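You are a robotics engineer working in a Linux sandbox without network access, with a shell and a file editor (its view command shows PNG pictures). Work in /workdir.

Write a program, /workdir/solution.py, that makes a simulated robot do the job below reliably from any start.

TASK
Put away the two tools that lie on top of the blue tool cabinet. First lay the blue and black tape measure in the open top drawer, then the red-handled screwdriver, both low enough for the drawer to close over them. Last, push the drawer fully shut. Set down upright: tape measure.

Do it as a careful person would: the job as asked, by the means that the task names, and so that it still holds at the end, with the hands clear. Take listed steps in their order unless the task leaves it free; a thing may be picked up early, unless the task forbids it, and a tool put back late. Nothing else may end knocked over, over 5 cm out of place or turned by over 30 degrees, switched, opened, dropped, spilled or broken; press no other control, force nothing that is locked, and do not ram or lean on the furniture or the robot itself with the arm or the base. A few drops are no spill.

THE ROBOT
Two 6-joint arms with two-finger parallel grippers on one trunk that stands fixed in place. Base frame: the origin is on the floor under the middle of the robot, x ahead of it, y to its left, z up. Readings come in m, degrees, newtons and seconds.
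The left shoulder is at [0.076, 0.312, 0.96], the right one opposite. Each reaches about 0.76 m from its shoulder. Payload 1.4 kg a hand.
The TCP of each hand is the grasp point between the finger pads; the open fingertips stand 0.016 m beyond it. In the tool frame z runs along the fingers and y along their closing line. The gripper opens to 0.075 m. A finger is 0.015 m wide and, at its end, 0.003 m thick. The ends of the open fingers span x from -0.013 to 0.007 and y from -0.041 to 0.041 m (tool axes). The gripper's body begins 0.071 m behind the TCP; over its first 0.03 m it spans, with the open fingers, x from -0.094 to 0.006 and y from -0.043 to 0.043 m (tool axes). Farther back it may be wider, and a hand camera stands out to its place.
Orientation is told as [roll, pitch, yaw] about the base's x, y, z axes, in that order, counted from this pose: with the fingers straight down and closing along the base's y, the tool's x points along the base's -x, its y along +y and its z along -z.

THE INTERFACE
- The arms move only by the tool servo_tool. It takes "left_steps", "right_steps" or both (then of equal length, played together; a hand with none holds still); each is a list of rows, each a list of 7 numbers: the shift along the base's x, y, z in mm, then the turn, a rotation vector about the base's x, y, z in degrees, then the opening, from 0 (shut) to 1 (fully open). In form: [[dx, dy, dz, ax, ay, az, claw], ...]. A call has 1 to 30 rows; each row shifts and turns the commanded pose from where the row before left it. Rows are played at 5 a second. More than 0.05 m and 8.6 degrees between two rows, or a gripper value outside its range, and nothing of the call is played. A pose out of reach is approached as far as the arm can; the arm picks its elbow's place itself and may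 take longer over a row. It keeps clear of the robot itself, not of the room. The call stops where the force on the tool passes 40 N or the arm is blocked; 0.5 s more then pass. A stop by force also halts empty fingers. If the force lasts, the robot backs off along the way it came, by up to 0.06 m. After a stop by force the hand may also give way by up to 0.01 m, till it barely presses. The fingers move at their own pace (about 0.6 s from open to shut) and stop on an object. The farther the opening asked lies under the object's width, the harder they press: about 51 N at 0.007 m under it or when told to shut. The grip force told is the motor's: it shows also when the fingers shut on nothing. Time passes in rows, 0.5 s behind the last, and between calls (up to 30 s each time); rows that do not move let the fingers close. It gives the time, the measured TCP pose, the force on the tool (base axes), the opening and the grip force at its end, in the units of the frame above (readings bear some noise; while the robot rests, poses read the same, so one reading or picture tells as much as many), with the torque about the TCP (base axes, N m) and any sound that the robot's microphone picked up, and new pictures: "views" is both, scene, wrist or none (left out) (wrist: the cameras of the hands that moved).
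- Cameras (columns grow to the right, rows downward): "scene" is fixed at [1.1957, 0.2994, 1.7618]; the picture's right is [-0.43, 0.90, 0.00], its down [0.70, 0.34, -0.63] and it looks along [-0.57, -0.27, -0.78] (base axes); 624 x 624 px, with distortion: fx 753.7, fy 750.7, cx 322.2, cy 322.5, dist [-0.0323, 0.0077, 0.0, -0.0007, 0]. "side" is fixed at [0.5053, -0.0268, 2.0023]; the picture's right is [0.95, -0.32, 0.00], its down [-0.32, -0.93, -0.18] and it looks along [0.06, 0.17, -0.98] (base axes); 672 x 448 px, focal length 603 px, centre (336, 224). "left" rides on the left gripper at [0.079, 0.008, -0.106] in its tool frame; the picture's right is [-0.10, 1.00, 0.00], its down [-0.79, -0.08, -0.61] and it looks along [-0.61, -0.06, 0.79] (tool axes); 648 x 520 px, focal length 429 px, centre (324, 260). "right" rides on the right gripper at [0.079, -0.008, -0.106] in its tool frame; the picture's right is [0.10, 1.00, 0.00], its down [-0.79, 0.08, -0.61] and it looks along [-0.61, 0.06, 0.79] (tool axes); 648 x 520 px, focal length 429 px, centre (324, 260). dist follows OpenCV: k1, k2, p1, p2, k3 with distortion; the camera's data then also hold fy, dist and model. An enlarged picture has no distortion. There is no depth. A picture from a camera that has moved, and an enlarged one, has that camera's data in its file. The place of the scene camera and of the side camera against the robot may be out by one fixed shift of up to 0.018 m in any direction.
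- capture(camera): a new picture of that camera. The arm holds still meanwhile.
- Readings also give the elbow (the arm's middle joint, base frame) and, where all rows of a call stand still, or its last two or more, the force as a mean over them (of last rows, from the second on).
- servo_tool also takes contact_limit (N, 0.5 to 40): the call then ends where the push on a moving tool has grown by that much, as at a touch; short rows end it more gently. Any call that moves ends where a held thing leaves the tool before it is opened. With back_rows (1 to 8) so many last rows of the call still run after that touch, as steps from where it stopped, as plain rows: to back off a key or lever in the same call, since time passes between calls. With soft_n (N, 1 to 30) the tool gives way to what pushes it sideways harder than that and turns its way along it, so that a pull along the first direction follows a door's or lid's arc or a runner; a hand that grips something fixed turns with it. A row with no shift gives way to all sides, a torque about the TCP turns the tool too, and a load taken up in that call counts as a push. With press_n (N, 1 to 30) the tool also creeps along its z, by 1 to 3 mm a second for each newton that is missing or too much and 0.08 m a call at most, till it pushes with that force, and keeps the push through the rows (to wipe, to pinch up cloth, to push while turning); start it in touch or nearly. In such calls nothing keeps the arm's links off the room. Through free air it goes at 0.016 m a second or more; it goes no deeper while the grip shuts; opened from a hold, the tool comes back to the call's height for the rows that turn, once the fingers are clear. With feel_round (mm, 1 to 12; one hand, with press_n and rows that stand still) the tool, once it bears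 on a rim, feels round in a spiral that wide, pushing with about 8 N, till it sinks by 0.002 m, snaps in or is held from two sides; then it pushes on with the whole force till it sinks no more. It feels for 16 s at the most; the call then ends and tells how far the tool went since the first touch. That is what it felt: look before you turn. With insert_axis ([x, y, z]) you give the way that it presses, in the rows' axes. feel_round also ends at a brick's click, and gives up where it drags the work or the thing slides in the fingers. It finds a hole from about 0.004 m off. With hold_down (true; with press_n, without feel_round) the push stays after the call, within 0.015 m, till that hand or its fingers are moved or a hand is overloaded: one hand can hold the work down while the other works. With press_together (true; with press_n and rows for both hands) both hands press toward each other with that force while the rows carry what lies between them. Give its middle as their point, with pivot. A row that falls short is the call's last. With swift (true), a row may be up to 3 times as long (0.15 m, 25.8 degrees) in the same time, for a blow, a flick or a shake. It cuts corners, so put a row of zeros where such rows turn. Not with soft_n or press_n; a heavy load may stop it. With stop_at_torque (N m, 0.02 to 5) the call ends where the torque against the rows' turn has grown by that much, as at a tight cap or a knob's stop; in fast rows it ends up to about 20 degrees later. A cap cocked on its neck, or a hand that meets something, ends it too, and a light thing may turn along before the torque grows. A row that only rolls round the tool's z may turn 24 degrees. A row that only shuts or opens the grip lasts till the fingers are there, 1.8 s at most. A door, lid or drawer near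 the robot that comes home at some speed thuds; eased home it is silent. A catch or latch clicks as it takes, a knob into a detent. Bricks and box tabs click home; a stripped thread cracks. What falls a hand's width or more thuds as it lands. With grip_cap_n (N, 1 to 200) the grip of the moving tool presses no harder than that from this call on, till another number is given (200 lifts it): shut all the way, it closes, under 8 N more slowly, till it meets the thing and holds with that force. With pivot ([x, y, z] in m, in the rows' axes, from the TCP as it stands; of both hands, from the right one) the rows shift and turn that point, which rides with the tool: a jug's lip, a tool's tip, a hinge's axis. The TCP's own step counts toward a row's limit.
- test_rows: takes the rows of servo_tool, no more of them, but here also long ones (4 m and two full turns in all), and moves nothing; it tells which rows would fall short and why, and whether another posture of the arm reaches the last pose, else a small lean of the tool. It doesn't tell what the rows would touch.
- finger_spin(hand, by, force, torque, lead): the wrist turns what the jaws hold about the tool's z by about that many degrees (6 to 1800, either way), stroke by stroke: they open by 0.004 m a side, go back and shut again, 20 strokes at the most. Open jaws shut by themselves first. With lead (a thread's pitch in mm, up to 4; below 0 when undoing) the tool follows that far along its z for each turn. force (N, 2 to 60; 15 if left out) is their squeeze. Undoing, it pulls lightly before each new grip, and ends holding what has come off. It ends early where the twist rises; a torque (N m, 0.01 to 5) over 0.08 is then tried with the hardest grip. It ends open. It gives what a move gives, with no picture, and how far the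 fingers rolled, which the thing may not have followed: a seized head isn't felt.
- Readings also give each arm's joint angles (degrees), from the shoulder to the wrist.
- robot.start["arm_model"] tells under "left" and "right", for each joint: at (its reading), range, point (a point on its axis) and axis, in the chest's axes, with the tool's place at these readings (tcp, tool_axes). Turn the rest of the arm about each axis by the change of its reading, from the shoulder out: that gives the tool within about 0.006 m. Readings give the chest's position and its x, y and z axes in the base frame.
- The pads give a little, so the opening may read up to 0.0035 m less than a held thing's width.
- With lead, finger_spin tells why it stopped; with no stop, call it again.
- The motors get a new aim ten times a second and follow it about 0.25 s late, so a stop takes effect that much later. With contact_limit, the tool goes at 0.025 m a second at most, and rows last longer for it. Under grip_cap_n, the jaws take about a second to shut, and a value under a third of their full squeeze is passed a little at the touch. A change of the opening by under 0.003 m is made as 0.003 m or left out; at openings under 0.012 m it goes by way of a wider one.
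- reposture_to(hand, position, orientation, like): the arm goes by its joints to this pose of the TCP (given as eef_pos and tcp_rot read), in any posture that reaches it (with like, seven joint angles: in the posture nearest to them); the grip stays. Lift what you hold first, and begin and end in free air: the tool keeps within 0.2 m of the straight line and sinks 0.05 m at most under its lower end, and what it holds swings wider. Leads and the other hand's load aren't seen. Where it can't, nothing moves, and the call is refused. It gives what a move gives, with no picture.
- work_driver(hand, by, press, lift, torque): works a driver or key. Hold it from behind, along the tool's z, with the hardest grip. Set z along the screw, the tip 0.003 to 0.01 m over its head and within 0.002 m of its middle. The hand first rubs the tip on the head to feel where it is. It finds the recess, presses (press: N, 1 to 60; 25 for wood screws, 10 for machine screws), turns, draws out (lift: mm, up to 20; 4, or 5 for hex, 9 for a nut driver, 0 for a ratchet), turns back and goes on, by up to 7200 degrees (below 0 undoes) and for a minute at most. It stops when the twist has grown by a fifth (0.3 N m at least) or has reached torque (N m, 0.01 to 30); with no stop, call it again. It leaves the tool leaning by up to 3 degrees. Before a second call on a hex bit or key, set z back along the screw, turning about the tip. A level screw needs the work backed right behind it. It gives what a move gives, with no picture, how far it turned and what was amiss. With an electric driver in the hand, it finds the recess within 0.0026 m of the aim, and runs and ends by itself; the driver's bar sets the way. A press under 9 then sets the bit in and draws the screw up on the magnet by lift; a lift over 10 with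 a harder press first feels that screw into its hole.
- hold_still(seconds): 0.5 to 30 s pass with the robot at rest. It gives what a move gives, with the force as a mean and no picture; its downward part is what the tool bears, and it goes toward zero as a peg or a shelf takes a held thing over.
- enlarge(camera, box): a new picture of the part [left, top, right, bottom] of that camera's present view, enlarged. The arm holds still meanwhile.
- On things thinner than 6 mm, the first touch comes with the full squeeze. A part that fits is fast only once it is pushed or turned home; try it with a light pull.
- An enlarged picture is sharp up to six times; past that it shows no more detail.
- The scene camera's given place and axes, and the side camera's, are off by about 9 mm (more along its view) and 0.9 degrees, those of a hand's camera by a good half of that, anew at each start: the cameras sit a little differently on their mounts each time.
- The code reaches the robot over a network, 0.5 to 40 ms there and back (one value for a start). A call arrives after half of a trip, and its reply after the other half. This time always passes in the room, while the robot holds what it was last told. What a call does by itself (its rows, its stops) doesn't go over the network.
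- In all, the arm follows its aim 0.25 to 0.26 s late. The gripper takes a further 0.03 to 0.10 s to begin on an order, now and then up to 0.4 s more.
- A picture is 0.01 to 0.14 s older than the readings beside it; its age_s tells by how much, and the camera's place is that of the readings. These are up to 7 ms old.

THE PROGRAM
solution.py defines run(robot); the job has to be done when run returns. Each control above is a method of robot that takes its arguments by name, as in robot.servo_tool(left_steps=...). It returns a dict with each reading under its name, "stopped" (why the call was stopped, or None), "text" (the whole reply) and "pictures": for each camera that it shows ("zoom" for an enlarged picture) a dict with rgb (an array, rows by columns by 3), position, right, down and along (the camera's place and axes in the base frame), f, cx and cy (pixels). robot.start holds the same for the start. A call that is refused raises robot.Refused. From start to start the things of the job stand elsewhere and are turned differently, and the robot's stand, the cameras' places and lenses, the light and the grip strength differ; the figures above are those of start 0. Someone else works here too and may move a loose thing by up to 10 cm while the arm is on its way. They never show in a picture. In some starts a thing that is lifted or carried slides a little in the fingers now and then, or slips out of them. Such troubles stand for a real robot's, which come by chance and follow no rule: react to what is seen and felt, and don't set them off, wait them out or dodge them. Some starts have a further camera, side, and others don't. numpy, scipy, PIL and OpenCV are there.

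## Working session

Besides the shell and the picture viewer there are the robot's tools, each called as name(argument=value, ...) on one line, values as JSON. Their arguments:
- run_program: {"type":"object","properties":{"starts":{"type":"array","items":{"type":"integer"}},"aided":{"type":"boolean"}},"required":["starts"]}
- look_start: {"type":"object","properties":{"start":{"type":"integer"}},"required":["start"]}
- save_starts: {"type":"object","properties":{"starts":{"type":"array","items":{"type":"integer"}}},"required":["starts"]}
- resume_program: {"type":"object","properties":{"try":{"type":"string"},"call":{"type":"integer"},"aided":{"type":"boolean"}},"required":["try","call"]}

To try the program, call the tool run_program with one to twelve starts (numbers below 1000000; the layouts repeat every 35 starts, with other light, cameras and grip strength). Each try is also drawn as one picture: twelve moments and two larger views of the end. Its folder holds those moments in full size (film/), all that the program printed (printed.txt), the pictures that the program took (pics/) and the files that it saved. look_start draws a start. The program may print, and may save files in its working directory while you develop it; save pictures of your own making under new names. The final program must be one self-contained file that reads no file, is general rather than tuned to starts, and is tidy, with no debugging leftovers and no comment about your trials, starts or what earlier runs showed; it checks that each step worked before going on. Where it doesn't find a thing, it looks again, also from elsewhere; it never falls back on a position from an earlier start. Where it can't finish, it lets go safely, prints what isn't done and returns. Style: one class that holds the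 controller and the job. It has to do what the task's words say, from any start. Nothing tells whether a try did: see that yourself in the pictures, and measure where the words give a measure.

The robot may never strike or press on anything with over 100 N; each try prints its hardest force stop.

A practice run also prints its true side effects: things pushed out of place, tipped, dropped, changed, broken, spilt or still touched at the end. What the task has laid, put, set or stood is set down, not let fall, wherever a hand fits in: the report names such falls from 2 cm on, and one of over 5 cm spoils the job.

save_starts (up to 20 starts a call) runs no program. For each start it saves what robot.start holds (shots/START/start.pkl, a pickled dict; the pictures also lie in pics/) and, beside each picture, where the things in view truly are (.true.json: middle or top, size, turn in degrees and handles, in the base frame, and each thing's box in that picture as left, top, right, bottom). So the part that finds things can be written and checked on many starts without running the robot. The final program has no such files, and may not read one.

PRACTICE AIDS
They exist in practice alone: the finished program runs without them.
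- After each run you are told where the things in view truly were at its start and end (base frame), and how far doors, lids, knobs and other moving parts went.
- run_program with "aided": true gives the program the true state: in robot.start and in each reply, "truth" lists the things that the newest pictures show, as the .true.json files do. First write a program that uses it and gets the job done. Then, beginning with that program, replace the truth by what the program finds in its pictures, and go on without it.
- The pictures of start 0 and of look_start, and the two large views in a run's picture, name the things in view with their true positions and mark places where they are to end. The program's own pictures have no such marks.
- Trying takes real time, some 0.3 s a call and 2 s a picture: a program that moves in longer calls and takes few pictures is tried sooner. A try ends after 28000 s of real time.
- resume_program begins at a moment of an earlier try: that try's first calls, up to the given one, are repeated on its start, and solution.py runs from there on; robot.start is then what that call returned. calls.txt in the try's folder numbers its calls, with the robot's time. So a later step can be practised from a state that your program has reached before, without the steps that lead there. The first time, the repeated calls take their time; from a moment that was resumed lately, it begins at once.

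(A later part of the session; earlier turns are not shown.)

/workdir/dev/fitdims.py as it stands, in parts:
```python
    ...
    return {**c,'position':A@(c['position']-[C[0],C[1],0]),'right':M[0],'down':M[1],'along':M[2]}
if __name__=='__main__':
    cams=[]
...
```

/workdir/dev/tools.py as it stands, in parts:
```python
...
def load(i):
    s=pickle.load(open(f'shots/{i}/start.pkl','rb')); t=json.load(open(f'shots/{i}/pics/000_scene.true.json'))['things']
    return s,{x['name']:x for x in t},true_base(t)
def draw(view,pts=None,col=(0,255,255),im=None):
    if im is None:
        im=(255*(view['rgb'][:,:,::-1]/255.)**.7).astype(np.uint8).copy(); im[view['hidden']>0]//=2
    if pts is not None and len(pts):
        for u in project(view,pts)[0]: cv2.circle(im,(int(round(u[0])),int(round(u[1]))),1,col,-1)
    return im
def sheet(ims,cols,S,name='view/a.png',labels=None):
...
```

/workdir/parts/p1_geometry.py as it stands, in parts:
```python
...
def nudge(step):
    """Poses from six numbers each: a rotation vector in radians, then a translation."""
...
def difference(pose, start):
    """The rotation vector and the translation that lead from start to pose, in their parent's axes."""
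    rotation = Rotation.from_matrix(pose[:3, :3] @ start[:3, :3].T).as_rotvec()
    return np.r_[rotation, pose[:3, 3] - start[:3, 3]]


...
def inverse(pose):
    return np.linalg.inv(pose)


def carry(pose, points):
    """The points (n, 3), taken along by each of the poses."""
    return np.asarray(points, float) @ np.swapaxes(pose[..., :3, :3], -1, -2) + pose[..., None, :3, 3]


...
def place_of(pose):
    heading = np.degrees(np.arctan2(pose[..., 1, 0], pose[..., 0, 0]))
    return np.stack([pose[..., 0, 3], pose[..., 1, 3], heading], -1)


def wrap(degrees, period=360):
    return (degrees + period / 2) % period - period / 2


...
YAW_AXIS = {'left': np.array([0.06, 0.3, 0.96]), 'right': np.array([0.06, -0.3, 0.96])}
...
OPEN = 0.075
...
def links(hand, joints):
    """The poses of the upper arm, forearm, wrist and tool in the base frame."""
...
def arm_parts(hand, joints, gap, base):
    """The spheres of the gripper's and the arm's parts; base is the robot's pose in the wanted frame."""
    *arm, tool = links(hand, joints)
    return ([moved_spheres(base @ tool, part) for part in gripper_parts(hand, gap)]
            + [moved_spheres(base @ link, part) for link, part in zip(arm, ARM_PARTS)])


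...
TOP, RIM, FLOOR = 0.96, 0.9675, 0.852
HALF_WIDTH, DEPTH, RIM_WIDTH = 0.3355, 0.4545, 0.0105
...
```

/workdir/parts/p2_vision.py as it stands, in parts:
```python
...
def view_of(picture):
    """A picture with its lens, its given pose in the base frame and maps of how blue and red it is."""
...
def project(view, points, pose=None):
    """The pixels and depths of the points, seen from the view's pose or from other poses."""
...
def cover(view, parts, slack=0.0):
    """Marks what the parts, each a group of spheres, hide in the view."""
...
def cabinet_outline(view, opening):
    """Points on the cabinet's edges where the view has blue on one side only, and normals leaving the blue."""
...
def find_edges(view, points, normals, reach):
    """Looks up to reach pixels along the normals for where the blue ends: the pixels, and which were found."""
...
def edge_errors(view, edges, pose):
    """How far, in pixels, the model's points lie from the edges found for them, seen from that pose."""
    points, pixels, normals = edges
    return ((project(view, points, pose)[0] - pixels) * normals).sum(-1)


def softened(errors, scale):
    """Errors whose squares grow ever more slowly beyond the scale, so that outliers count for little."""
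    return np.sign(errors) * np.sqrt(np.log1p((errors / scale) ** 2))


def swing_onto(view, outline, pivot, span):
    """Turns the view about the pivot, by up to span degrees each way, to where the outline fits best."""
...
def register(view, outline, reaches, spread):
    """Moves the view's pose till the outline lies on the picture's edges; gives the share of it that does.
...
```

```bash
cd /workdir; cat > dev/lib.py <<'EOF'
import glob as _g
for _f in sorted(_g.glob('/workdir/parts/p*.py'))+['/workdir/dev/tools.py']: exec(compile(open(_f).read(),_f,'exec'))
EOF
cat > dev/calib.py <<'EOF'
exec(open('dev/lib.py').read())
import time
res={}
for st in (12,0,2,16,5):
    o=pickle.load(open(f'runs/008_start{st}/o.pkl','rb')); h,B=o['h'],o['B']; ims=[]; L=[]; R=[]
    for k,e in enumerate(o['out']):
        t=time.time()
        v=view_of(e['pic']); v['pose']=B@v['given']; g=v['pose']; T=B@e['T']
        cover(v,arm_parts(h,e['q'],OPEN,B)[:3],.004)
        ol=lambda v:cabinet_outline(v,.3)
        swing_onto(v,ol,T[:3,3],7)
        sh=register(v,ol,(14,8,4,2),(3,.015))
        D=T@inverse(T)@v['pose']@inverse(g)@T   # true tool (if mount exact)
        d=difference(D,T); dl=np.r_[T[:3,:3].T@d[:3],T[:3,:3].T@d[3:]]
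        R.append(dict(edges=v['edges'],sh=sh,pose=v['pose'],focal=v['focal'],centre=v['centre'],lens=v['lens'],given=v['given'],**{k:e[k] for k in('q','T','dq','F')}))
        if st in(12,2): print(st,k,'%.2f'%sh,len(v['edges'][0]),e['q'].round(0),'tool rot',np.degrees(dl[:3]).round(1),'mm',(dl[3:]*1000).round(1),'%.1fs'%(time.time()-t))
        ims.append(draw(v,ol(v)[0])); L.append('%d %.2f'%(k,sh))
    res[st]=dict(h=h,B=B,R=R)
    sheet(ims,6,260,f'view/c{st}.png',L)
pickle.dump(res,open('dev/calib.pkl','wb'))
EOF
python3 dev/calib.py
```

```text
12 0 0.96 164 [ -3.  -1.  88.  57. 103.  91.] tool rot [-1.1  1.5 -6.2] mm [ 13.8 -17.4 -36.4] 0.1s
12 1 0.93 174 [ 21.  30.  72.  18. 112. -58.] tool rot [-0.   0.2 -4.4] mm [-10.1   3.7  -8.4] 0.1s
12 2 0.92 153 [-10.  48.  28.  74.  42.  59.] tool rot [-0.8 -1.7 -4.4] mm [ 23.3 -15.2 -18.4] 0.1s
12 3 0.93 237 [ 22.  -2.  91.  42. 112.  72.] tool rot [ 0.9 -0.6 -5.7] mm [ 12.1 -10.4 -10.8] 0.1s
12 4 0.70 117 [ 31.  -3. 110.  30.  82.  14.] tool rot [ 2.3 -3.2 -5.4] mm [ 6.2 -0.4 -3.1] 0.1s
12 5 0.89 147 [  3.  14.  87.  21.  70. -89.] tool rot [-0.9 -0.9 -4.8] mm [ 11.9  -5.3 -26.1] 0.1s
12 6 0.94 148 [ 6. 34. 59. 47. 67.  9.] tool rot [-0.8 -1.5 -5. ] mm [  4.9 -17.   -3.6] 0.1s
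12 7 0.99 322 [-31.   6.  76.  53.  60. -35.] tool rot [ 0.1 -1.8 -4.7] mm [ 6.2 -3.2 -4.8] 0.1s
12 8 0.80 106 [ 19.  -1.  87.  78. 128.  63.] tool rot [ 1.2 -0.4 -6.2] mm [ 12.7  -5.9 -10.8] 0.1s
12 9 0.96 267 [ 5. -0. 91. 48. 85.  6.] tool rot [ 0.4 -1.7 -5. ] mm [  6.6 -12.1  -6.6] 0.1s
12 10 0.69 144 [-6. 23. 75. 46. 63. -2.] tool rot [ 1.5 -1.1 -3.3] mm [ 10.4   9.4 -12.9] 0.1s
12 11 0.76 215 [ -8.   3. 101.  33.  66. -65.] tool rot [-0.7 -1.3 -4.7] mm [ 3.6 -4.8 -7.6] 0.1s
12 12 0.99 290 [-11.  -3.  98.  48.  72.  41.] tool rot [ 1.3 -1.  -4.7] mm [10.2 -7.3 -7. ] 0.1s
12 13 0.98 216 [ -2.  29.  45.  70. 102. -12.] tool rot [ 0.7 -1.4 -5.8] mm [0.2 0.9 2.9] 0.1s
12 14 0.84 181 [-35.  15.  90.  12.  40. -90.] tool rot [-0.7 -1.  -4.6] mm [-0.8 -1.   0.5] 0.1s
12 15 0.89 253 [-2. 10. 97. 23. 67. 42.] tool rot [ 0.6 -1.4 -4.9] mm [ 11.  -11.5  -7.1] 0.1s
12 16 0.93 321 [  8.  -6.  93.  48. 108. -16.] tool rot [ 0.1 -1.7 -5.6] mm [ 4.7 -7.8 -7.5] 0.1s
12 17 0.90 143 [ 0. 58. 42.  2. 32. 94.] tool rot [ 0.1 -0.  -4.2] mm [14.9 -6.3 -4.9] 0.1s
12 18 0.91 228 [ 29.  13.  80.  62. 111.  31.] tool rot [ 1.  -1.6 -5.3] mm [ 9.  -6.1 -0.7] 0.1s
12 19 0.98 240 [ 13.  13.  86.  33. 141. -56.] tool rot [ 0.6 -1.7 -6.1] mm [5.1 1.3 2. ] 0.1s
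12 20 0.92 138 [ 16.  46.  40.  50.  81. -81.] tool rot [-0.7 -0.6 -4.9] mm [  9.9  -7.4 -16.6] 0.1s
12 21 0.90 153 [  7.   2. 120. -21.  86. -60.] tool rot [-0.3 -1.3 -4.7] mm [  5.2   4.4 -20.3] 0.1s
12 22 0.93 205 [ 21.  17.  90.  36. 127. -61.] tool rot [ 0.  -1.3 -6.1] mm [  5.7  -1.9 -12.9] 0.1s
12 23 0.87 312 [ 8.  4. 85. 44. 95. 19.] tool rot [ 0.9 -1.5 -4.9] mm [ 6.8 -9.4 -5.7] 0.1s
2 0 0.86 225 [-21.  -0.  71.  83. 101.  16.] tool rot [-1.3 -0.3 -0.6] mm [-3.8  4.8  2.8] 0.1s
2 1 0.86 143 [ -39.   49.   38.   22.   93. -108.] tool rot [ 0.  -0.7  0.6] mm [  8.4   7.8 -22.9] 0.1s
2 2 0.80 127 [ 14.  -9. 114.  34. 125. -62.] tool rot [ 0.3 -0.4  0.3] mm [  6.7  13.  -20. ] 0.1s
2 3 0.78 115 [ 29.  12.  83.  60. 112.  30.] tool rot [-1.3 -0.5  0. ] mm [-18.    0.5  12.8] 0.1s
2 4 0.71 118 [ 12.  -5. 118.  35. 127. -15.] tool rot [-1.5  1.5  1. ] mm [  1.   10.  -48.1] 0.1s
2 5 0.75 129 [ -3.  -7. 107.  33.  93.  22.] tool rot [-0.5 -0.5 -0.8] mm [-4.8  6.9 10. ] 0.1s
2 6 0.84 158 [ -9.   4.  84.  82. 118.  69.] tool rot [-0.7  1.4 -0.1] mm [  3.4  12.  -11.2] 0.1s
2 7 0.84 150 [-40.   5.  93.  56.  65.  50.] tool rot [0.1 1.3 0.3] mm [  2.1   8.6 -15.8] 0.1s
2 8 0.87 180 [-11.  -2. 111.  16. 119. -16.] tool rot [-1.2  0.1  0.5] mm [ 15.4 -13.5 -24.3] 0.1s
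2 9 0.80 98 [ 11.  -6. 112.  37. 120. -12.] tool rot [-0.2  0.2  0.1] mm [-4.6  7.1 -7. ] 0.1s
2 10 0.77 223 [ -8.   2.  91.  76. 131.  24.] tool rot [-2.1  0.6 -0. ] mm [ -5.    4.9 -11.6] 0.1s
2 11 0.90 144 [ -8.   2.  94.  50.  94. -67.] tool rot [ 0.7  0.1 -1. ] mm [ 16.7  25.7 -36. ] 0.1s
2 12 0.73 132 [  4.  11.  90.  62. 113.  15.] tool rot [-1.9  1.9  1.5] mm [ 46.9   4.4 -58. ] 0.1s
2 13 0.88 228 [-11.   0.  78.  74. 113.  56.] tool rot [-1.1  0.3 -0.5] mm [-0.2  4.2  2.4] 0.1s
2 14 0.92 177 [ -2.  30.  42.  73. 108. -64.] tool rot [-0.9  0.4 -1. ] mm [  7.1   0.7 -24.5] 0.1s
2 15 0.67 119 [ 11.  -9. 102.  63. 110.  17.] tool rot [-0.7  0.  -1.2] mm [-9.1 -0.3  3.4] 0.1s
2 16 0.79 211 [ -7.  14.  88.  42. 132.  13.] tool rot [-1.3  0.5  0.1] mm [  7.5  -5.7 -14. ] 0.1s
2 17 0.88 240 [ -2. -10.  94.  79. 121.   2.] tool rot [-1.3  0.4  0.3] mm [-5.6  2.2 -8.6] 0.1s
2 18 0.89 240 [-53. -10. 101.  57.  83. -70.] tool rot [ 0.4 -0.6 -0.5] mm [-7.   4.1  4.3] 0.1s
2 19 0.91 238 [ -6.   2.  90.  50. 104.  86.] tool rot [-0.8  1.1 -0.1] mm [ -0.4  -7.6 -16.5] 0.1s
2 20 0.87 205 [-29.  -9.  95.  68. 111.  11.] tool rot [-2.5  0.6 -0.2] mm [-6.8  0.7 -7.9] 0.1s
2 21 0.40 108 [-62.  -3.  99.  74.  69. -14.] tool rot [ 0.6 -3.3 -2. ] mm [  5.6  -3.8 -12. ] 0.1s
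2 22 0.89 238 [ 28.  15.  66.  83. 125.  53.] tool rot [-0.5 -0.  -0.3] mm [-5.6  7.6 11. ] 0.1s
2 23 0.85 161 [-15.  23.  60.  60.  97. -14.] tool rot [-0.4 -0.6 -0.8] mm [-2.5  4.6  3.6] 0.1s
```

View /workdir/view/c12.png

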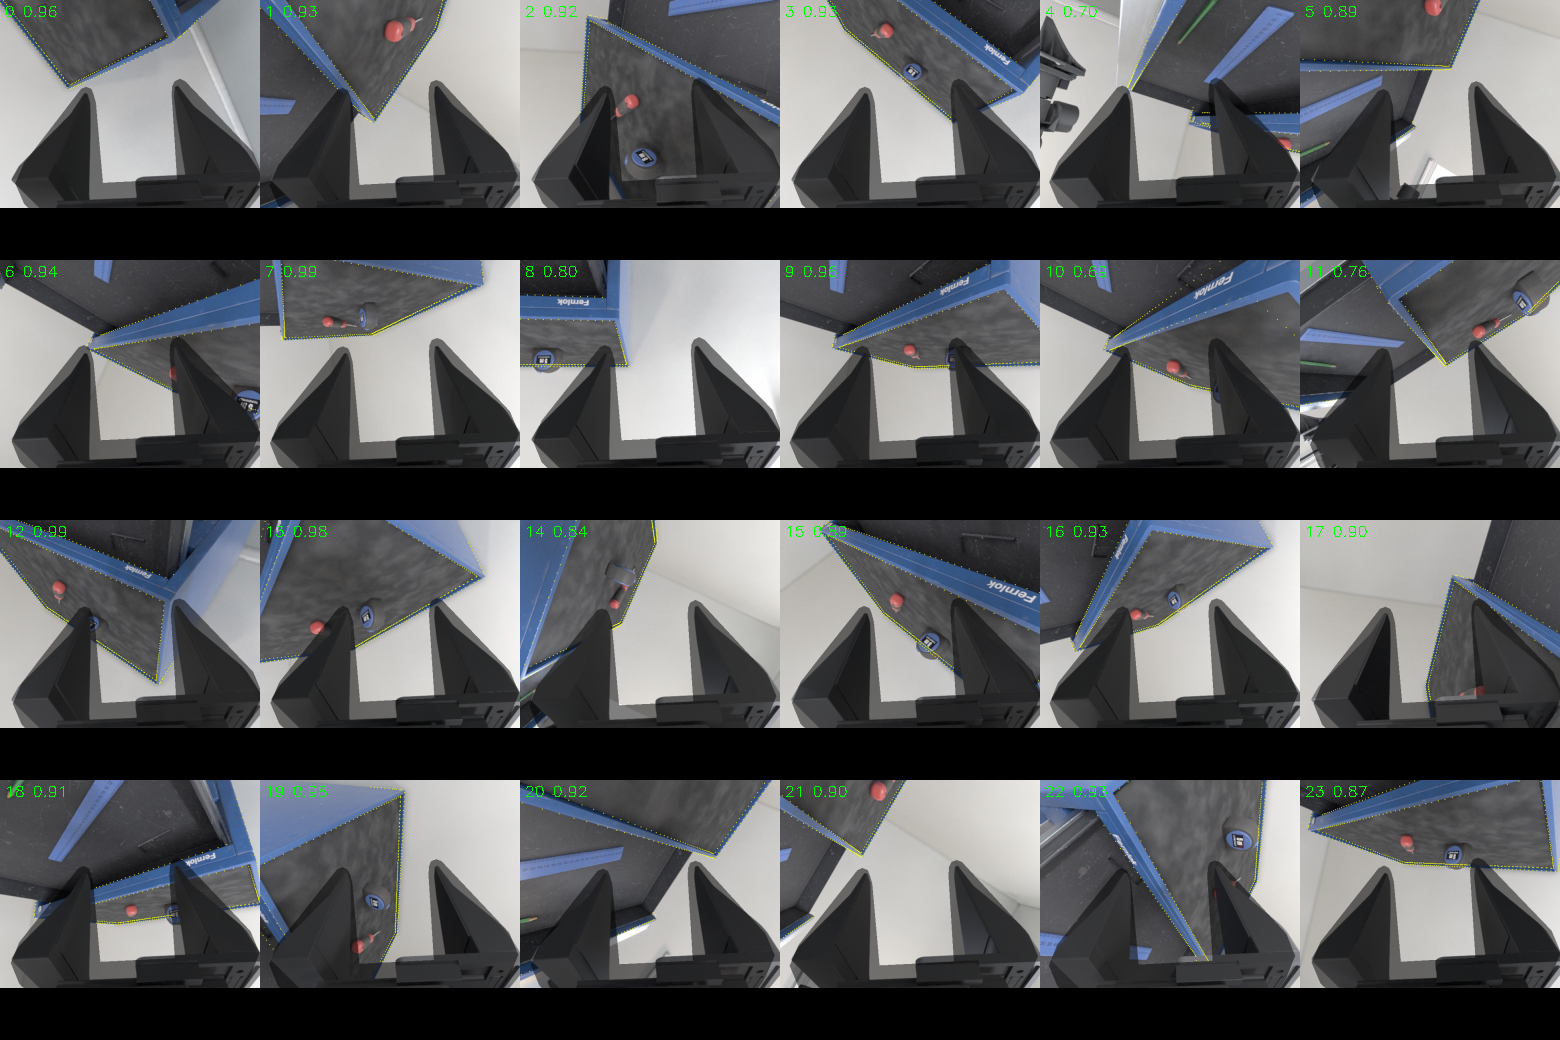

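```bash
cd /workdir; cat > dev/calib2.py <<'EOF'
exec(open('dev/lib.py').read())
res=pickle.load(open('dev/calib.pkl','rb'))
def grav(h,q):
    # gravity torques about joints (unit masses)
    def U(q):
        u,f,w,t=links(h,q)
        return 1.0*carry(u,[[0,0,.13]])[...,0,2]+1.0*carry(f,[[0,0,.13]])[...,0,2]+.4*w[...,2,3]+.9*carry(t,[[-.044,0,-.1]])[...,0,2]
    return np.array([-(U(q+np.eye(6)[j]*.1)-U(q-np.eye(6)[j]*.1))/np.radians(.2)*9.81 for j in range(6)])
def fit(st,use,show=True):
    r=res[st]; h,B,R=r['h'],r['B'],[x for x in r['R'] if x['sh']>.72]
    Q=np.array([x['q'] for x in R]); G=np.array([grav(h,q) for q in Q]); S=np.sign([x['dq'] for x in R])
    Tr=np.array([x['T'] for x in R]); M=inverse(Tr)@np.array([x['given'] for x in R]); F0=links(h,Q)[3]
    blocks=dict(off=(6,2.),mount=(6,[.5,.5,.5,5,5,5]),f=(1,1.),sag=(6,.5),lash=(6,.5),gl=(6,.5),base=(6,[.3,.3,.5,3,3,3]),tool=(6,[3,3,3,5,5,5]),bias=(1,1.),gain=(6,1.),k1=(1,3.),c=(2,5.))
    sig=np.concatenate([np.broadcast_to(blocks[k][1],blocks[k][0]) for k in use]); 
    def unpack(x):
        p={k:np.zeros(n) for k,(n,_) in blocks.items()}; i=0
        for k in use: p[k]=x[i:i+blocks[k][0]]; i+=blocks[k][0]
        return p
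    six=lambda v:nudge(np.r_[np.radians(v[:3]),v[3:]/1000])
    def tools(p): return six(p['base'])@B@links(h,Q+p['off']+p['sag']*G+p['lash']*S+p['gl']*np.tanh(G/.1)+p['gain']/100*(Q-[0,20,80,40,90,0]))[3]@inverse(F0)@Tr@six(p['tool'])
    def errs(x):
        p=unpack(x); C=tools(p)@M@six(p['mount'])
        return [edge_errors(dict(v,focal=v['focal']*(1+p['f']/100),lens=np.r_[p['k1']/100,0,0,0,0],centre=v['centre']+p['c']),v['edges'],c)+p['bias'] for v,c in zip(R,C)]
    x=np.zeros(len(sig))
    for sc in (20,4,1.): x=least_squares(lambda x:np.r_[softened(np.concatenate(errs(x)),sc)*.5,x/sig],x,max_nfev=15).x
    e=np.abs(np.concatenate(errs(x))); p=unpack(x)
    print(st,use,'med %.2f p80 %.2f'%(np.median(e),np.percentile(e,80)))
    if show:
        for k in use: print('     ',k,p[k].round(2))
        d=np.array([difference(a,b) for a,b in zip(tools(p),B@Tr)]); print('      tcp err mean',(d[:,3:].mean(0)*1000).round(1),'sd',(d[:,3:].std(0)*1000).round(1))
import sys
if __name__=='__main__':
  for st in (12,2):
    for use in (['off','mount'],['tool','mount'],['off','mount','f'],['off','mount','sag'],['off','mount','lash'],['off','mount','gl'],['off','mount','base'],['off','mount','gain'],['off','mount','k1','c','f'],['off','mount','bias']): fit(st,use,False)
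    fit(st,['off','mount','f','sag','lash','gl','base','bias','gain','k1'])
EOF
time python3 dev/calib2.py
```

```text
12 ['off', 'mount'] med 0.85 p80 1.86
12 ['tool', 'mount'] med 2.30 p80 6.14
12 ['off', 'mount', 'f'] med 0.82 p80 1.85
12 ['off', 'mount', 'sag'] med 0.71 p80 1.41
12 ['off', 'mount', 'lash'] med 0.58 p80 1.52
12 ['off', 'mount', 'gl'] med 0.85 p80 1.85
12 ['off', 'mount', 'base'] med 0.65 p80 1.46
12 ['off', 'mount', 'gain'] med 0.59 p80 1.31
12 ['off', 'mount', 'k1', 'c', 'f'] med 0.81 p80 1.75
12 ['off', 'mount', 'bias'] med 0.83 p80 1.85
12 ['off', 'mount', 'f', 'sag', 'lash', 'gl', 'base', 'bias', 'gain', 'k1'] med 0.29 p80 0.70
      off [-0.22  0.14  0.18 -1.28 -0.48  4.81]
      mount [-0.56  0.16 -0.27 -0.96 -5.48 -4.54]
      f [-0.37]
      sag [-0.    0.05  0.    0.13  0.57  0.  ]
      lash [-0.13 -0.03  0.   -0.01 -0.05 -0.03]
      gl [ 0.    0.01  0.01 -0.07  0.1  -0.  ]
      base [ 0.62 -0.45 -0.15  6.33  3.76  7.36]
      bias [-0.22]
      gain [ 0.01 -0.35 -0.27 -0.06  0.16 -0.15]
      k1 [-0.09]
      tcp err mean [ 2.  -5.5  1.8] sd [2.3 1.6 2.4]
2 ['off', 'mount'] med 1.00 p80 2.89
2 ['tool', 'mount'] med 2.61 p80 5.20
2 ['off', 'mount', 'f'] med 1.00 p80 2.98
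2 ['off', 'mount', 'sag'] med 0.98 p80 2.80
2 ['off', 'mount', 'lash'] med 0.80 p80 2.34
2 ['off', 'mount', 'gl'] med 1.01 p80 2.82
2 ['off', 'mount', 'base'] med 0.82 p80 2.59
2 ['off', 'mount', 'gain'] med 0.75 p80 2.07
2 ['off', 'mount', 'k1', 'c', 'f'] med 0.97 p80 2.82
2 ['off', 'mount', 'bias'] med 0.99 p80 2.68
2 ['off', 'mount', 'f', 'sag', 'lash', 'gl', 'base', 'bias', 'gain', 'k1'] med 0.43 p80 1.20
      off [-0.05  0.54 -0.66  0.36 -0.37 -0.61]
      mount [0.12 0.2  0.07 1.08 3.22 4.12]
      f [-0.57]
      sag [ 0.   -0.14  0.19 -0.47  0.25 -0.  ]
      lash [-0.14 -0.   -0.03 -0.01 -0.06 -0.04]
      gl [ 0.    0.03 -0.04 -0.01  0.1  -0.  ]
      base [ 0.07  0.34 -0.06 -8.67  1.85 -4.92]
      bias [-0.48]
      gain [-0.36  0.74 -1.48 -1.5   0.17 -0.12]
      k1 [-0.91]
      tcp err mean [-3.  -0.5 -4.7] sd [0.8 1.2 1. ]
real	0m19.895s
user	0m39.364s
sys	0m0.096s
```

```bash
cd /workdir; cat > /tmp/a.py <<'EOF'
exec(open('dev/calib2.py').read().split('import sys')[0])
for st in (12,0,2,16,5):
    fit(st,['off','mount','lash'])
    fit(st,['off','mount','lash','sag','gain','bias'])
EOF
time python3 /tmp/a.py
```

```text
12 ['off', 'mount', 'lash'] med 0.58 p80 1.52
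      off [ 0.25 -0.42  0.69 -1.32 -0.36  4.97]
      mount [ -0.58   0.25  -0.23  -1.4   -3.98 -10.46]
      lash [-0.08  0.08 -0.02  0.01 -0.02 -0.16]
      tcp err mean [ 4.4 -2.9  1.4] sd [1.8 1.6 2.6]
12 ['off', 'mount', 'lash', 'sag', 'gain', 'bias'] med 0.49 p80 1.03
      off [ 0.12 -1.59  1.39 -1.15 -0.42  4.85]
      mount [-0.62  0.25 -0.24 -1.94 -5.91 -7.84]
      lash [-0.11 -0.01 -0.01 -0.01 -0.04 -0.01]
      sag [-0.    0.08 -0.06  0.03  0.66 -0.  ]
      gain [ 0.73 -0.29 -0.32 -0.28  0.27 -0.37]
      bias [-0.16]
      tcp err mean [ 2.  -4.1  2.7] sd [1.7 1.7 2.4]
0 ['off', 'mount', 'lash'] med 0.64 p80 1.84
      off [ 0.13 -1.41  2.12 -0.87 -0.75 -1.83]
      mount [-0.06 -0.05  0.18 -0.29  3.32  0.77]
      lash [-0.09  0.1  -0.1   0.21 -0.01 -0.08]
      tcp err mean [-5.4 -0.5 -2.8] sd [1.6 3.  1. ]
0 ['off', 'mount', 'lash', 'sag', 'gain', 'bias'] med 0.52 p80 1.38
      off [ 0.27  1.48  2.45 -0.84 -0.53 -1.79]
      mount [ 0.04 -0.12  0.08  0.28  4.15  0.43]
      lash [-0.13 -0.02 -0.09  0.04 -0.08  0.  ]
      sag [-0.   -0.25 -0.17 -0.35 -0.01 -0.  ]
      gain [-0.73  1.98 -1.17 -1.82  0.41 -0.43]
      bias [-0.22]
      tcp err mean [-0.6 -1.3 -5.1] sd [2.6 2.4 1.1]
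2 ['off', 'mount', 'lash'] med 0.80 p80 2.34
      off [-0.02  0.21  0.31 -1.01 -0.55 -0.6 ]
      mount [-0.01  0.11  0.16  1.67  1.6   0.96]
      lash [-0.2  -0.01 -0.02 -0.03 -0.07 -0.03]
      tcp err mean [-3.5 -0.7 -1.8] sd [0.7 1.  0.6]
2 ['off', 'mount', 'lash', 'sag', 'gain', 'bias'] med 0.61 p80 1.55
      off [-0.09  0.07  1.37 -1.77 -0.46 -0.57]
      mount [ 0.12  0.19  0.12  1.1   4.43 -1.04]
      lash [-0.15 -0.01 -0.02 -0.01 -0.09 -0.07]
      sag [-0.   -0.08  0.1  -0.27  0.2  -0.  ]
      gain [-0.58 -0.44 -1.66 -1.09  0.27 -0.2 ]
      bias [-0.57]
      tcp err mean [-2.9 -0.2 -5. ] sd [1.5 1.2 1. ]
16 ['off', 'mount', 'lash'] med 1.07 p80 3.75
      off [ 0.59  2.95 -2.04  2.92 -0.13 -3.8 ]
      mount [ 0.08 -0.67 -0.09 -2.75  1.47  6.24]
      lash [-0.34 -0.05 -0.    0.   -0.35 -0.02]
      tcp err mean [  0.7  -2.4 -12.5] sd [3.  2.  7.1]
16 ['off', 'mount', 'lash', 'sag', 'gain', 'bias'] med 0.76 p80 2.60
      off [ 0.34  4.06 -3.27  1.73 -0.33 -3.62]
      mount [-0.27 -0.42  0.03 -2.38  1.99  8.04]
      lash [-0.36  0.15  0.1   0.26 -0.26  0.14]
      sag [-0.   -0.23  0.41  1.08  0.08 -0.  ]
      gain [-1.69 -0.4  -1.76  0.53 -0.29  0.01]
      bias [-0.12]
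      tcp err mean [  0.2  -3.7 -13.6] sd [3.7 3.3 5.1]
5 ['off', 'mount', 'lash'] med 0.58 p80 1.41
      off [ 0.32  0.91 -1.03  0.76  0.39  0.48]
      mount [ -0.86   0.13  -0.09   3.79  -2.07 -13.28]
      lash [-0.13 -0.04  0.01  0.01 -0.03  0.  ]
      tcp err mean [ 2.3 -0.6 -1.1] sd [0.6 1.  0.7]
5 ['off', 'mount', 'lash', 'sag', 'gain', 'bias'] med 0.47 p80 1.21
      off [ 0.37  0.57 -0.42 -0.01  0.36  0.35]
      mount [ -0.9    0.19  -0.17   3.88  -1.4  -14.06]
      lash [-0.14 -0.01  0.01  0.02 -0.08 -0.01]
      sag [-0.    0.06 -0.06  0.27 -0.38 -0.  ]
      gain [-0.24 -1.26 -0.1   0.24  0.18 -0.08]
      bias [-0.1]
      tcp err mean [ 3.3 -0.1 -3. ] sd [0.4 0.9 0.7]
real	0m10.770s
user	0m21.194s
sys	0m0.087s
```

```bash
cd /workdir; cat > /tmp/a.py <<'EOF'
exec(open('dev/lib.py').read())
res=pickle.load(open('dev/calib.pkl','rb'))
# residuals of per-picture registration grouped by model edge
import collections
G=collections.defaultdict(list)
for st,r in res.items():
    for v in r['R']:
        if v['sh']<.7: continue
        e=edge_errors(v,v['edges'],v['pose']); P=v['edges'][0]; d=project(v,P)[1]
        for p,x,z in zip(P,e,d):
            def snap(a,c):
                for k in c:
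                    if abs(abs(a)-abs(k))<2e-4: return round(float(abs(a)),4)
                return '*'
            key=(snap(p[0],[HALF_WIDTH,HALF_WIDTH-RIM_WIDTH,.312,.3095]),snap(p[1],[0,RIM_WIDTH,DEPTH,DEPTH-RIM_WIDTH,.2938,.2788]),snap(p[2],[RIM,TOP,.929,.927,.955,.95]))
            G[key].append((x,z))
for k,a in sorted(G.items(),key=lambda t:-len(t[1]))[:22]:
    a=np.array(a); print(k,len(a),'px med %.2f  iqr %.2f  frac>1.5 %.2f'%(np.median(a[:,0]),np.subtract(*np.percentile(a[:,0],[75,25])),(abs(a[:,0])>1.5).mean()),'mm %.2f'%np.median(a[:,0]*a[:,1]/.429))
EOF
python3 /tmp/a.py
```

```text
('*', 0.0105, 0.9675) 2186 px med 0.08  iqr 0.43  frac>1.5 0.02 mm 0.06
(0.3355, '*', 0.9675) 2163 px med 0.14  iqr 0.46  frac>1.5 0.03 mm 0.23
(0.325, '*', 0.96) 2072 px med 0.17  iqr 0.40  frac>1.5 0.02 mm 0.26
('*', 0.4545, 0.9675) 2010 px med 0.07  iqr 0.54  frac>1.5 0.02 mm 0.11
('*', 0.444, 0.96) 2008 px med 0.00  iqr 0.30  frac>1.5 0.01 mm 0.00
('*', 0.444, 0.9599) 1975 px med 0.06  iqr 0.30  frac>1.5 0.01 mm 0.09
('*', 0.0, 0.929) 1755 px med 0.10  iqr 0.55  frac>1.5 0.05 mm 0.08
('*', 0.0, 0.9675) 883 px med 0.38  iqr 1.33  frac>1.5 0.20 mm 0.37
('*', 0.0105, 0.96) 772 px med 0.14  iqr 0.35  frac>1.5 0.03 mm 0.14
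(0.325, '*', 0.9675) 649 px med 0.05  iqr 0.36  frac>1.5 0.01 mm 0.04
('*', 0.2938, 0.927) 528 px med 0.06  iqr 0.54  frac>1.5 0.07 mm 0.06
(0.3355, 0.0, '*') 287 px med 0.35  iqr 1.19  frac>1.5 0.20 mm 0.39
('*', 0.2788, 0.927) 117 px med 0.33  iqr 0.96  frac>1.5 0.09 mm 0.26
(0.3355, 0.4545, '*') 65 px med 0.45  iqr 0.94  frac>1.5 0.15 mm 0.49
(0.312, '*', 0.9599) 12 px med 0.04  iqr 0.70  frac>1.5 0.08 mm 0.02
('*', 0.0105, 0.955) 9 px med 0.27  iqr 0.07  frac>1.5 0.00 mm 0.16
('*', 0.0, 0.9599) 8 px med -0.23  iqr 0.82  frac>1.5 0.25 mm -0.16
(0.3095, 0.2788, '*') 7 px med 0.24  iqr 0.69  frac>1.5 0.14 mm 0.34
(0.312, 0.0, '*') 7 px med -0.36  iqr 1.08  frac>1.5 0.14 mm -0.17
(0.3095, '*', 0.927) 7 px med -1.64  iqr 0.75  frac>1.5 0.57 mm -2.28
(0.3095, 0.2938, '*') 5 px med -0.06  iqr 0.52  frac>1.5 0.00 mm -0.06
('*', 0.444, 0.9675) 2 px med 0.27  iqr 0.00  frac>1.5 0.00 mm 0.59
```

View /workdir/view/c16.png

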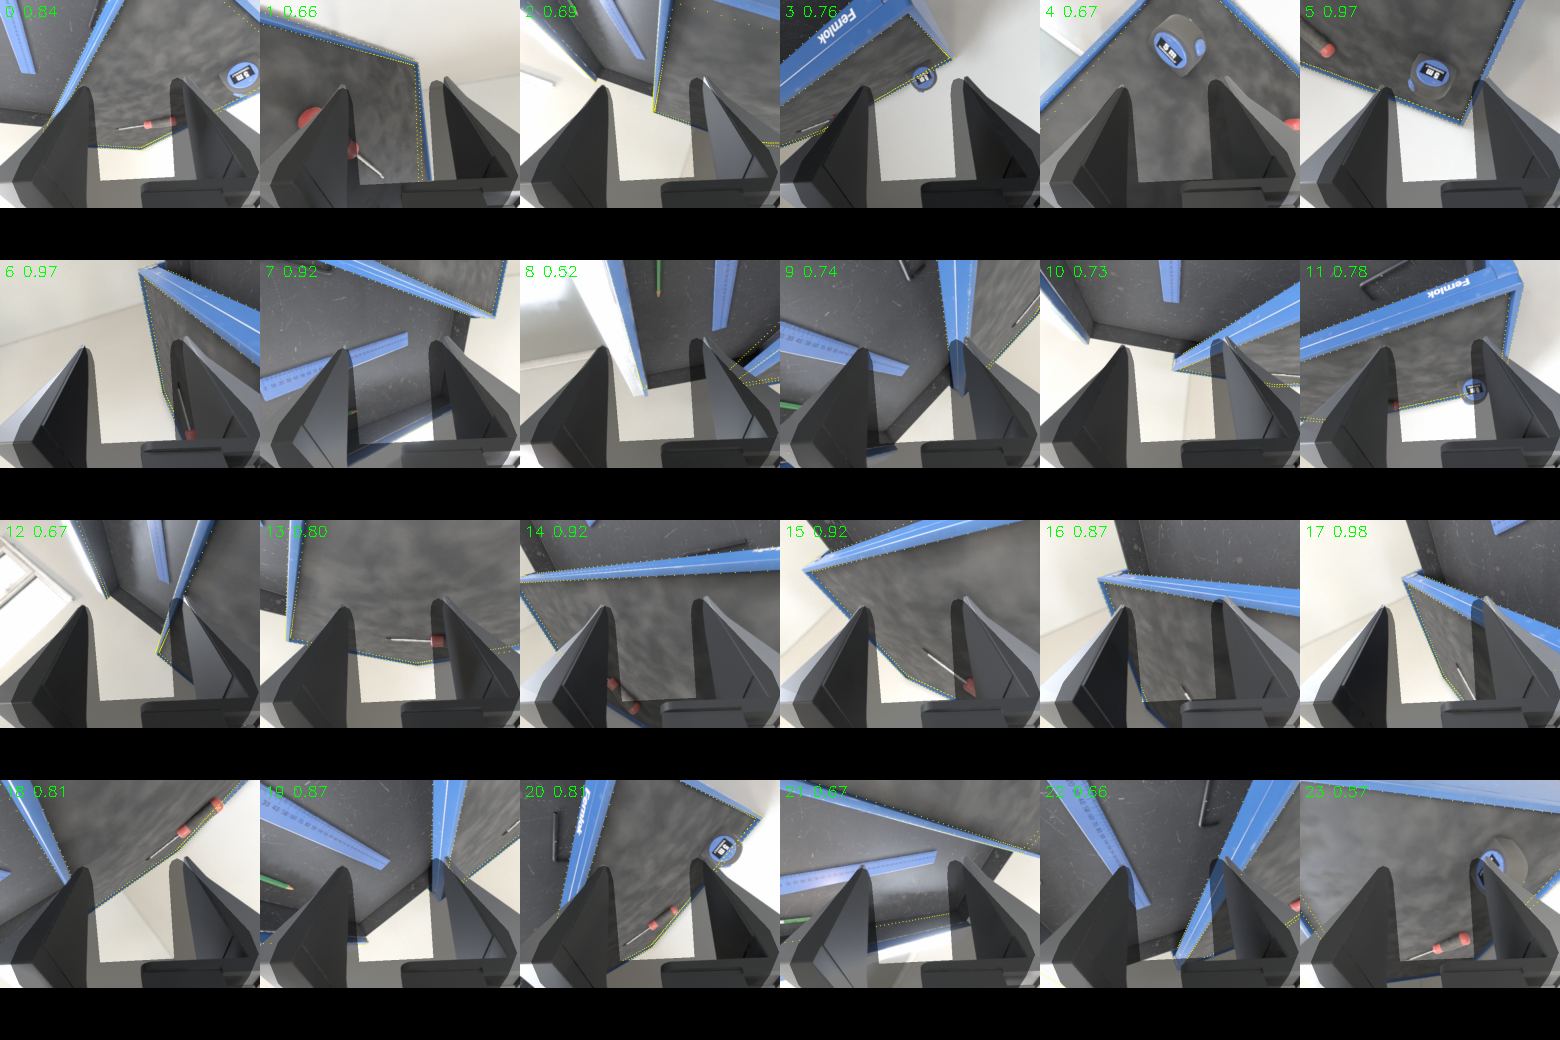

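```bash
cd /workdir; cat > dev/calib3.py <<'EOF'
exec(open('dev/calib2.py').read().split('def fit')[0])
SIG=dict(off=[1,1.5,1.5,2,2,3.],mount=[.5,.5,.5,5,5,5],f=[1.],sag=[.5]*6,lash=[.5]*6,gl=[.5]*6,base=[.3,.3,.5,3,3,3],tool=[3,3,3,5,5,5],bias=[1.],gain=[1.]*6,k1=[3.],c=[5.,5],s2=[.5]*6,c2=[.5]*6,len=[2.]*4)
six=lambda v:nudge(np.r_[np.radians(v[:3]),v[3:]/1000])
class Run:
    def __init__(s,st):
        o=pickle.load(open(f'runs/008_start{st}/o.pkl','rb')); s.h,s.B=o['h'],o['B']; s.V=[]; s.st=st
        for e,x in zip(o['out'],res[st]['R']):
            v=view_of(e['pic']); v['pose']=s.B@v['given']; cover(v,arm_parts(s.h,e['q'],OPEN,s.B)[:3],.006); del v['rgb'],v['red']
            v['edges']=x['edges'] if x['sh']>.85 else tuple(a[:0] for a in x['edges']); s.V.append(v)
        R=o['out']; s.Q=np.array([x['q'] for x in R]); s.G=np.array([grav(s.h,q) for q in s.Q]); s.S=np.sign([x['dq'] for x in R])
        s.Tr=np.array([x['T'] for x in R]); s.M=inverse(s.Tr)@np.array([v['given'] for v in s.V]); s.F0=inverse(links(s.h,s.Q)[3])
        s.p={k:np.zeros(len(v)) for k,v in SIG.items()}
    def tools(s,p):
        r=np.radians(s.Q)
        return six(p['base'])@s.B@links(s.h,s.Q+p['off']+p['sag']*s.G+p['lash']*s.S+p['gl']*np.tanh(s.G/.1)+p['gain']/100*(s.Q-[0,20,80,40,90,0])+p['s2']*np.sin(2*r)+p['c2']*np.cos(2*r))[3]@s.F0@s.Tr@six(p['tool'])
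    def cams(s,p): return s.tools(p)@s.M@six(p['mount'])
    def errs(s,p): return [edge_errors(dict(v,focal=v['focal']*(1+p['f']/100),lens=np.r_[p['k1']/100,0,0,0,0],centre=v['centre']+p['c']),v['edges'],c)+p['bias'] for v,c in zip(s.V,s.cams(p))]
    def fit(s,use,scales=(1.,),show=False):
        sig=np.concatenate([SIG[k] for k in use])
        def unpack(x):
            p={k:np.zeros(len(v)) for k,v in SIG.items()}; i=0
            for k in use: p[k]=x[i:i+len(SIG[k])]; i+=len(SIG[k])
            return p
        x=np.concatenate([s.p[k] for k in use])
        for sc in scales: x=least_squares(lambda x:np.r_[softened(np.concatenate(s.errs(unpack(x))),sc)*.5,x/sig],x,max_nfev=12).x
        s.p=p=unpack(x); e=np.abs(np.concatenate(s.errs(p)))
        d=np.array([difference(a,b) for a,b in zip(s.tools(p),s.B@s.Tr)])
        print(s.st,' '.join(use),'| med %.2f p80 %.2f'%(np.median(e),np.percentile(e,80)),'tcp',(d[:,3:].mean(0)*1000).round(1),'mount',p['mount'][3:].round(1))
        if show: print('      ',*[f'{k} {p[k].round(2)}' for k in use if k!='mount'])
    def refind(s,reach):
        for v,c in zip(s.V,s.cams(s.p)):
            v['pose']=c; P,N=cabinet_outline(v,.3); px,f=find_edges(v,P,N,reach); v['edges']=P[f],px[f],N[f]
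if __name__=='__main__':
    import io,contextlib
    runs=[]
    for st in (12,0,2,16,5):
        r=Run(st)
        with contextlib.redirect_stdout(io.StringIO()):
            r.fit(['off','mount'],(20,4,1))
            for reach in (10,6,4): r.refind(reach); r.fit(['off','mount','lash','gain'],(2,1))
        runs.append(r)
        for use in (['off','mount'],['off','mount','lash'],['off','mount','lash','sag'],['off','mount','lash','gain'],['off','mount','lash','base'],['off','mount','lash','s2','c2'],['off','mount','lash','tool'],['off','mount','lash','f','k1','c']): r.fit(use,show=use[-1] in('base','sag'))
    pickle.dump([r.__dict__ for r in runs],open('/tmp/runs.pkl','wb'))
EOF
time python3 dev/calib3.py
```

```text
12 off mount | med 0.84 p80 1.85 tcp [ 4.8 -2.9  2.9] mount [ -1.7  -6.3 -10.9]
12 off mount lash | med 0.60 p80 1.56 tcp [ 4.6 -2.8  1.4] mount [ -1.2  -4.2 -11.1]
12 off mount lash sag | med 0.55 p80 1.28 tcp [ 2.7 -3.9  2.3] mount [-1.8 -5.1 -8.5]
       off [ 0.16 -1.44  2.05 -1.63 -0.45  5.1 ] lash [-0.09 -0.01 -0.02 -0.02  0.02 -0.1 ] sag [-0.    0.07 -0.17  0.28  0.55  0.  ]
12 off mount lash gain | med 0.50 p80 1.14 tcp [ 2.1 -4.1  2.8] mount [-1.5 -5.8 -8.1]
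12 off mount lash base | med 0.46 p80 0.99 tcp [ 3.5 -5.1  1.3] mount [-0.7 -4.6 -7.9]
       off [-0.11  1.17 -0.71 -1.09 -0.46  4.96] lash [-0.14 -0.02 -0.01 -0.01 -0.08 -0.09] base [ 0.49 -0.33  0.    2.71  1.46  5.18]
12 off mount lash s2 c2 | med 0.49 p80 1.14 tcp [ 2.6 -3.8  2.2] mount [-1.7 -5.2 -8.3]
12 off mount lash tool | med 0.60 p80 1.55 tcp [ 0.9 -5.2  1.6] mount [-1.  -1.2 -5.7]
12 off mount lash f k1 c | med 0.60 p80 1.51 tcp [ 4.6 -2.8  1.5] mount [-1.  -4.4 -9.6]
0 off mount | med 1.14 p80 2.72 tcp [-5.3 -1.5 -2.8] mount [-1.8  4.6  3.9]
0 off mount lash | med 1.01 p80 2.33 tcp [-0.9 -1.4 -2.4] mount [0.2 2.9 1.3]
0 off mount lash sag | med 0.80 p80 2.13 tcp [-0.6 -1.6 -6.2] mount [-0.3  7.   0.2]
       off [ 0.21 -0.94  3.89 -1.86 -0.65 -1.93] lash [-0.23 -0.14 -0.08 -0.07 -0.19  0.09] sag [ 0.    0.06 -0.33  0.01 -1.27  0.  ]
0 off mount lash gain | med 0.67 p80 1.88 tcp [ 1.1 -1.6 -6.3] mount [-0.   6.1  0.5]
0 off mount lash base | med 0.63 p80 2.01 tcp [ 3.5 -4.1 -5.9] mount [3.6 5.8 0.5]
       off [-0.37 -0.32 -0.4   0.91 -0.63 -2.18] lash [-0.21  0.   -0.09 -0.01 -0.13 -0.01] base [ 0.22 -0.45 -0.17 13.24 -2.95 -6.94]
0 off mount lash s2 c2 | med 0.72 p80 1.85 tcp [ 0.6 -1.5 -4.4] mount [-0.8  4.8 -0. ]
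0 off mount lash tool | med 1.02 p80 2.33 tcp [-0.4 -1.6 -1.2] mount [0.4 1.2 0.7]
0 off mount lash f k1 c | med 0.95 p80 2.16 tcp [-1.2 -1.2 -2.6] mount [-1.1  2.2  4.9]
2 off mount | med 1.06 p80 2.60 tcp [-3.6 -0.7 -0.3] mount [3.6 0.6 0.7]
2 off mount lash | med 0.80 p80 2.02 tcp [-3.5 -0.7 -2. ] mount [2.3 2.5 0.2]
2 off mount lash sag | med 0.79 p80 1.95 tcp [-2.5 -0.3 -5.3] mount [ 1.6  4.9 -0.3]
       off [-0.04 -0.68  3.24 -2.66 -0.5  -0.78] lash [-0.22 -0.01 -0.    0.01 -0.06 -0.08] sag [ 0.    0.05 -0.27  0.55 -0.46  0.  ]
2 off mount lash gain | med 0.65 p80 1.58 tcp [-2.9  0.3 -6.6] mount [ 2.5  5.8 -1.1]
2 off mount lash base | med 0.60 p80 1.56 tcp [-6.  -0.3 -7.6] mount [ 1.   5.9 -2.3]
       off [-0.09 -0.17 -0.99  0.67 -0.38 -0.68] lash [-0.16 -0.   -0.06 -0.03 -0.03 -0.05] base [  0.18   0.38   0.01 -12.8    3.16 -11.72]
2 off mount lash s2 c2 | med 0.70 p80 1.55 tcp [-4.   0.2 -5.6] mount [ 1.9  5.1 -1.4]
2 off mount lash tool | med 0.80 p80 2.03 tcp [-3.9 -1.4 -1.8] mount [1.6 1.3 0.2]
2 off mount lash f k1 c | med 0.78 p80 2.01 tcp [-3.5 -0.6 -2.1] mount [2.7 1.8 3.4]
16 off mount | med 1.29 p80 5.06 tcp [-8.8 -3.7 -8.3] mount [-5.8 -1.2  9.4]
16 off mount lash | med 1.05 p80 3.06 tcp [-8.2 -4.3 -8.8] mount [-3.3 -1.2  9.6]
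16 off mount lash sag | med 0.73 p80 1.90 tcp [-10.2  -4.3 -12.1] mount [-2.4  1.   8.6]
       off [ 0.15 -0.9   4.21  2.42 -0.85 -3.87] lash [-0.29 -0.2  -0.1   0.15 -0.2  -0.06] sag [ 0.    0.16 -0.58  0.35 -0.17  0.  ]
16 off mount lash gain | med 0.75 p80 1.89 tcp [ -9.3  -4.5 -12. ] mount [-2.7  1.1  8.8]
16 off mount lash base | med 0.74 p80 2.04 tcp [ -7.2  -5.6 -11.7] mount [-1.3  0.6  9.3]
       off [ 0.91  0.95 -1.37  4.62 -0.32 -4.31] lash [-0.19 -0.04 -0.04  0.03 -0.07 -0.  ] base [-0.43 -0.45  1.03  8.14 -2.8  -5.29]
16 off mount lash s2 c2 | med 0.71 p80 1.90 tcp [ -9.5  -4.5 -12.5] mount [-2.8  1.6  8.4]
16 off mount lash tool | med 1.14 p80 2.97 tcp [ -3.8  -4.6 -10.9] mount [-0.7 -0.   4.8]
16 off mount lash f k1 c | med 0.96 p80 2.53 tcp [-7.8 -4.4 -9.3] mount [-1.4 -1.5  9.3]
5 off mount | med 0.74 p80 1.58 tcp [ 1.1 -1.4 -0.7] mount [  4.7  -2.9 -13. ]
5 off mount lash | med 0.60 p80 1.44 tcp [ 2.3 -0.8 -1.1] mount [  3.9  -2.2 -13.2]
5 off mount lash sag | med 0.52 p80 1.31 tcp [ 2.5 -0.6 -2. ] mount [  3.8  -1.8 -13.1]
       off [ 0.34  1.07 -0.64  0.29  0.37  0.42] lash [-0.13 -0.03 -0.03 -0.01 -0.09 -0.03] sag [ 0.   -0.03 -0.02  0.18 -0.67  0.  ]
5 off mount lash gain | med 0.48 p80 1.26 tcp [ 3.  -0.4 -2.7] mount [  3.9  -1.4 -13.6]
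5 off mount lash base | med 0.43 p80 1.04 tcp [ 3.8 -1.4 -3.2] mount [  4.8  -1.2 -13.3]
       off [-0.17  0.96 -0.09  0.3   0.26  0.47] lash [-0.13 -0.04 -0.04 -0.03 -0.02 -0.02] base [ 0.47 -0.44 -0.25 11.85  3.88  5.67]
5 off mount lash s2 c2 | med 0.50 p80 1.33 tcp [ 3.  -0.4 -2.7] mount [  3.9  -1.4 -13.7]
5 off mount lash tool | med 0.61 p80 1.44 tcp [-2.8 -1.9  1. ] mount [ 1.9  0.1 -6.6]
5 off mount lash f k1 c | med 0.58 p80 1.42 tcp [ 2.1 -0.7 -1.4] mount [  3.4  -2.7 -10.2]
real	0m34.208s
user	1m4.573s
sys	0m0.547s
```

```bash
cd /workdir
cat > /tmp/a.py <<'EOF'
exec(open('dev/lib.py').read())
for i in range(20):
    s,t,B=load(i); h='right' if i==2 else 'left'; ax=carry(B,[YAW_AXIS[h]])[0]; y0=place_of(B)[2]
    o=[]
    for n in('tape measure','cross screwdriver'):
        if n not in t: o.append('-'); continue
        c=carry(B,[t[n]['centre']])[0]; yaw=wrap(t[n]['yaw']+y0)
        o.append('%s (%.3f,%.3f) %4.0f r=%.2f'%(n[:4],c[0],c[1],yaw,np.linalg.norm(c[:2]-ax[:2])))
    print(i,'axis',ax[:2].round(2),'%.0f'%y0,*o,sep='  ')
EOF
python3 /tmp/a.py
```

```text
0  axis  [-0.59  0.17]  0  tape (-0.105,0.111)  145 r=0.49  cros (0.170,0.124)  -18 r=0.76
1  axis  [-0.49 -0.11]  -45  tape (-0.196,0.142)  117 r=0.39  cros (-0.095,0.317)   12 r=0.58
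2  axis  [ 0.54 -0.13]  180  tape (-0.094,0.217)  161 r=0.72  cros (0.155,0.209)  -89 r=0.51
3  axis  [-0.54 -0.13]  0  tape (-0.230,0.084)  151 r=0.38  cros (-0.016,0.139) -153 r=0.59
4  axis  [-0.59  0.12]  0  tape (-0.154,0.097) -176 r=0.44  cros (0.000,0.267) -103 r=0.61
5  axis  [-0.67 -0.17]  45  tape (-0.278,0.114)  -73 r=0.49  cros (-0.070,0.181)   41 r=0.70
6  axis  [-0.54 -0.13]  0  tape (-0.246,0.150)   95 r=0.40  cros (-0.140,0.176)  -59 r=0.50
7  axis  [-0.59  0.12]  0  tape (-0.148,0.194)  -67 r=0.45  cros (0.058,0.192)    4 r=0.65
8  axis  [-0.62 -0.32]  45  tape (-0.054,0.158) -117 r=0.74  cros (0.200,0.145)  129 r=0.94
9  axis  [-0.59  0.12]  0  tape (-0.157,0.056) -159 r=0.44  cros (0.185,0.152)  108 r=0.78
10  axis  [-0.62 -0.32]  45  tape (-0.086,0.092)  -38 r=0.68  cros (-0.021,0.265)  -50 r=0.84
11  axis  [-0.62 -0.32]  45  tape (-0.054,0.171)  164 r=0.75  cros (0.201,0.140)  -58 r=0.94
12  axis  [-0.62 -0.32]  45  tape (-0.122,0.223)    6 r=0.74  cros (0.041,0.203)   52 r=0.84
13  axis  [-0.49 -0.11]  -45  tape (-0.286,0.176) -165 r=0.35  cros (0.075,0.340) -128 r=0.73
14  axis  [-0.67 -0.17]  45  tape (-0.210,0.088)   90 r=0.53  cros (0.050,0.092)   -3 r=0.77
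15  axis  [-0.62 -0.32]  45  tape (-0.086,0.092)  -91 r=0.68  cros (0.202,0.142)   41 r=0.94
16  axis  [-0.54 -0.13]  0  tape (-0.254,0.294)   -7 r=0.51  cros (0.058,0.272)  -43 r=0.72
17  axis  [-0.62 -0.32]  45  tape (-0.088,0.217)  -86 r=0.76  cros (0.120,0.151)    2 r=0.88
18  axis  [-0.67 -0.17]  45  tape (-0.293,0.143)   -7 r=0.49  cros (-0.024,0.076)   10 r=0.69
19  axis  [-0.67 -0.17]  45  tape (-0.195,0.196)   25 r=0.60  cros (-0.054,0.215)  -64 r=0.73
```

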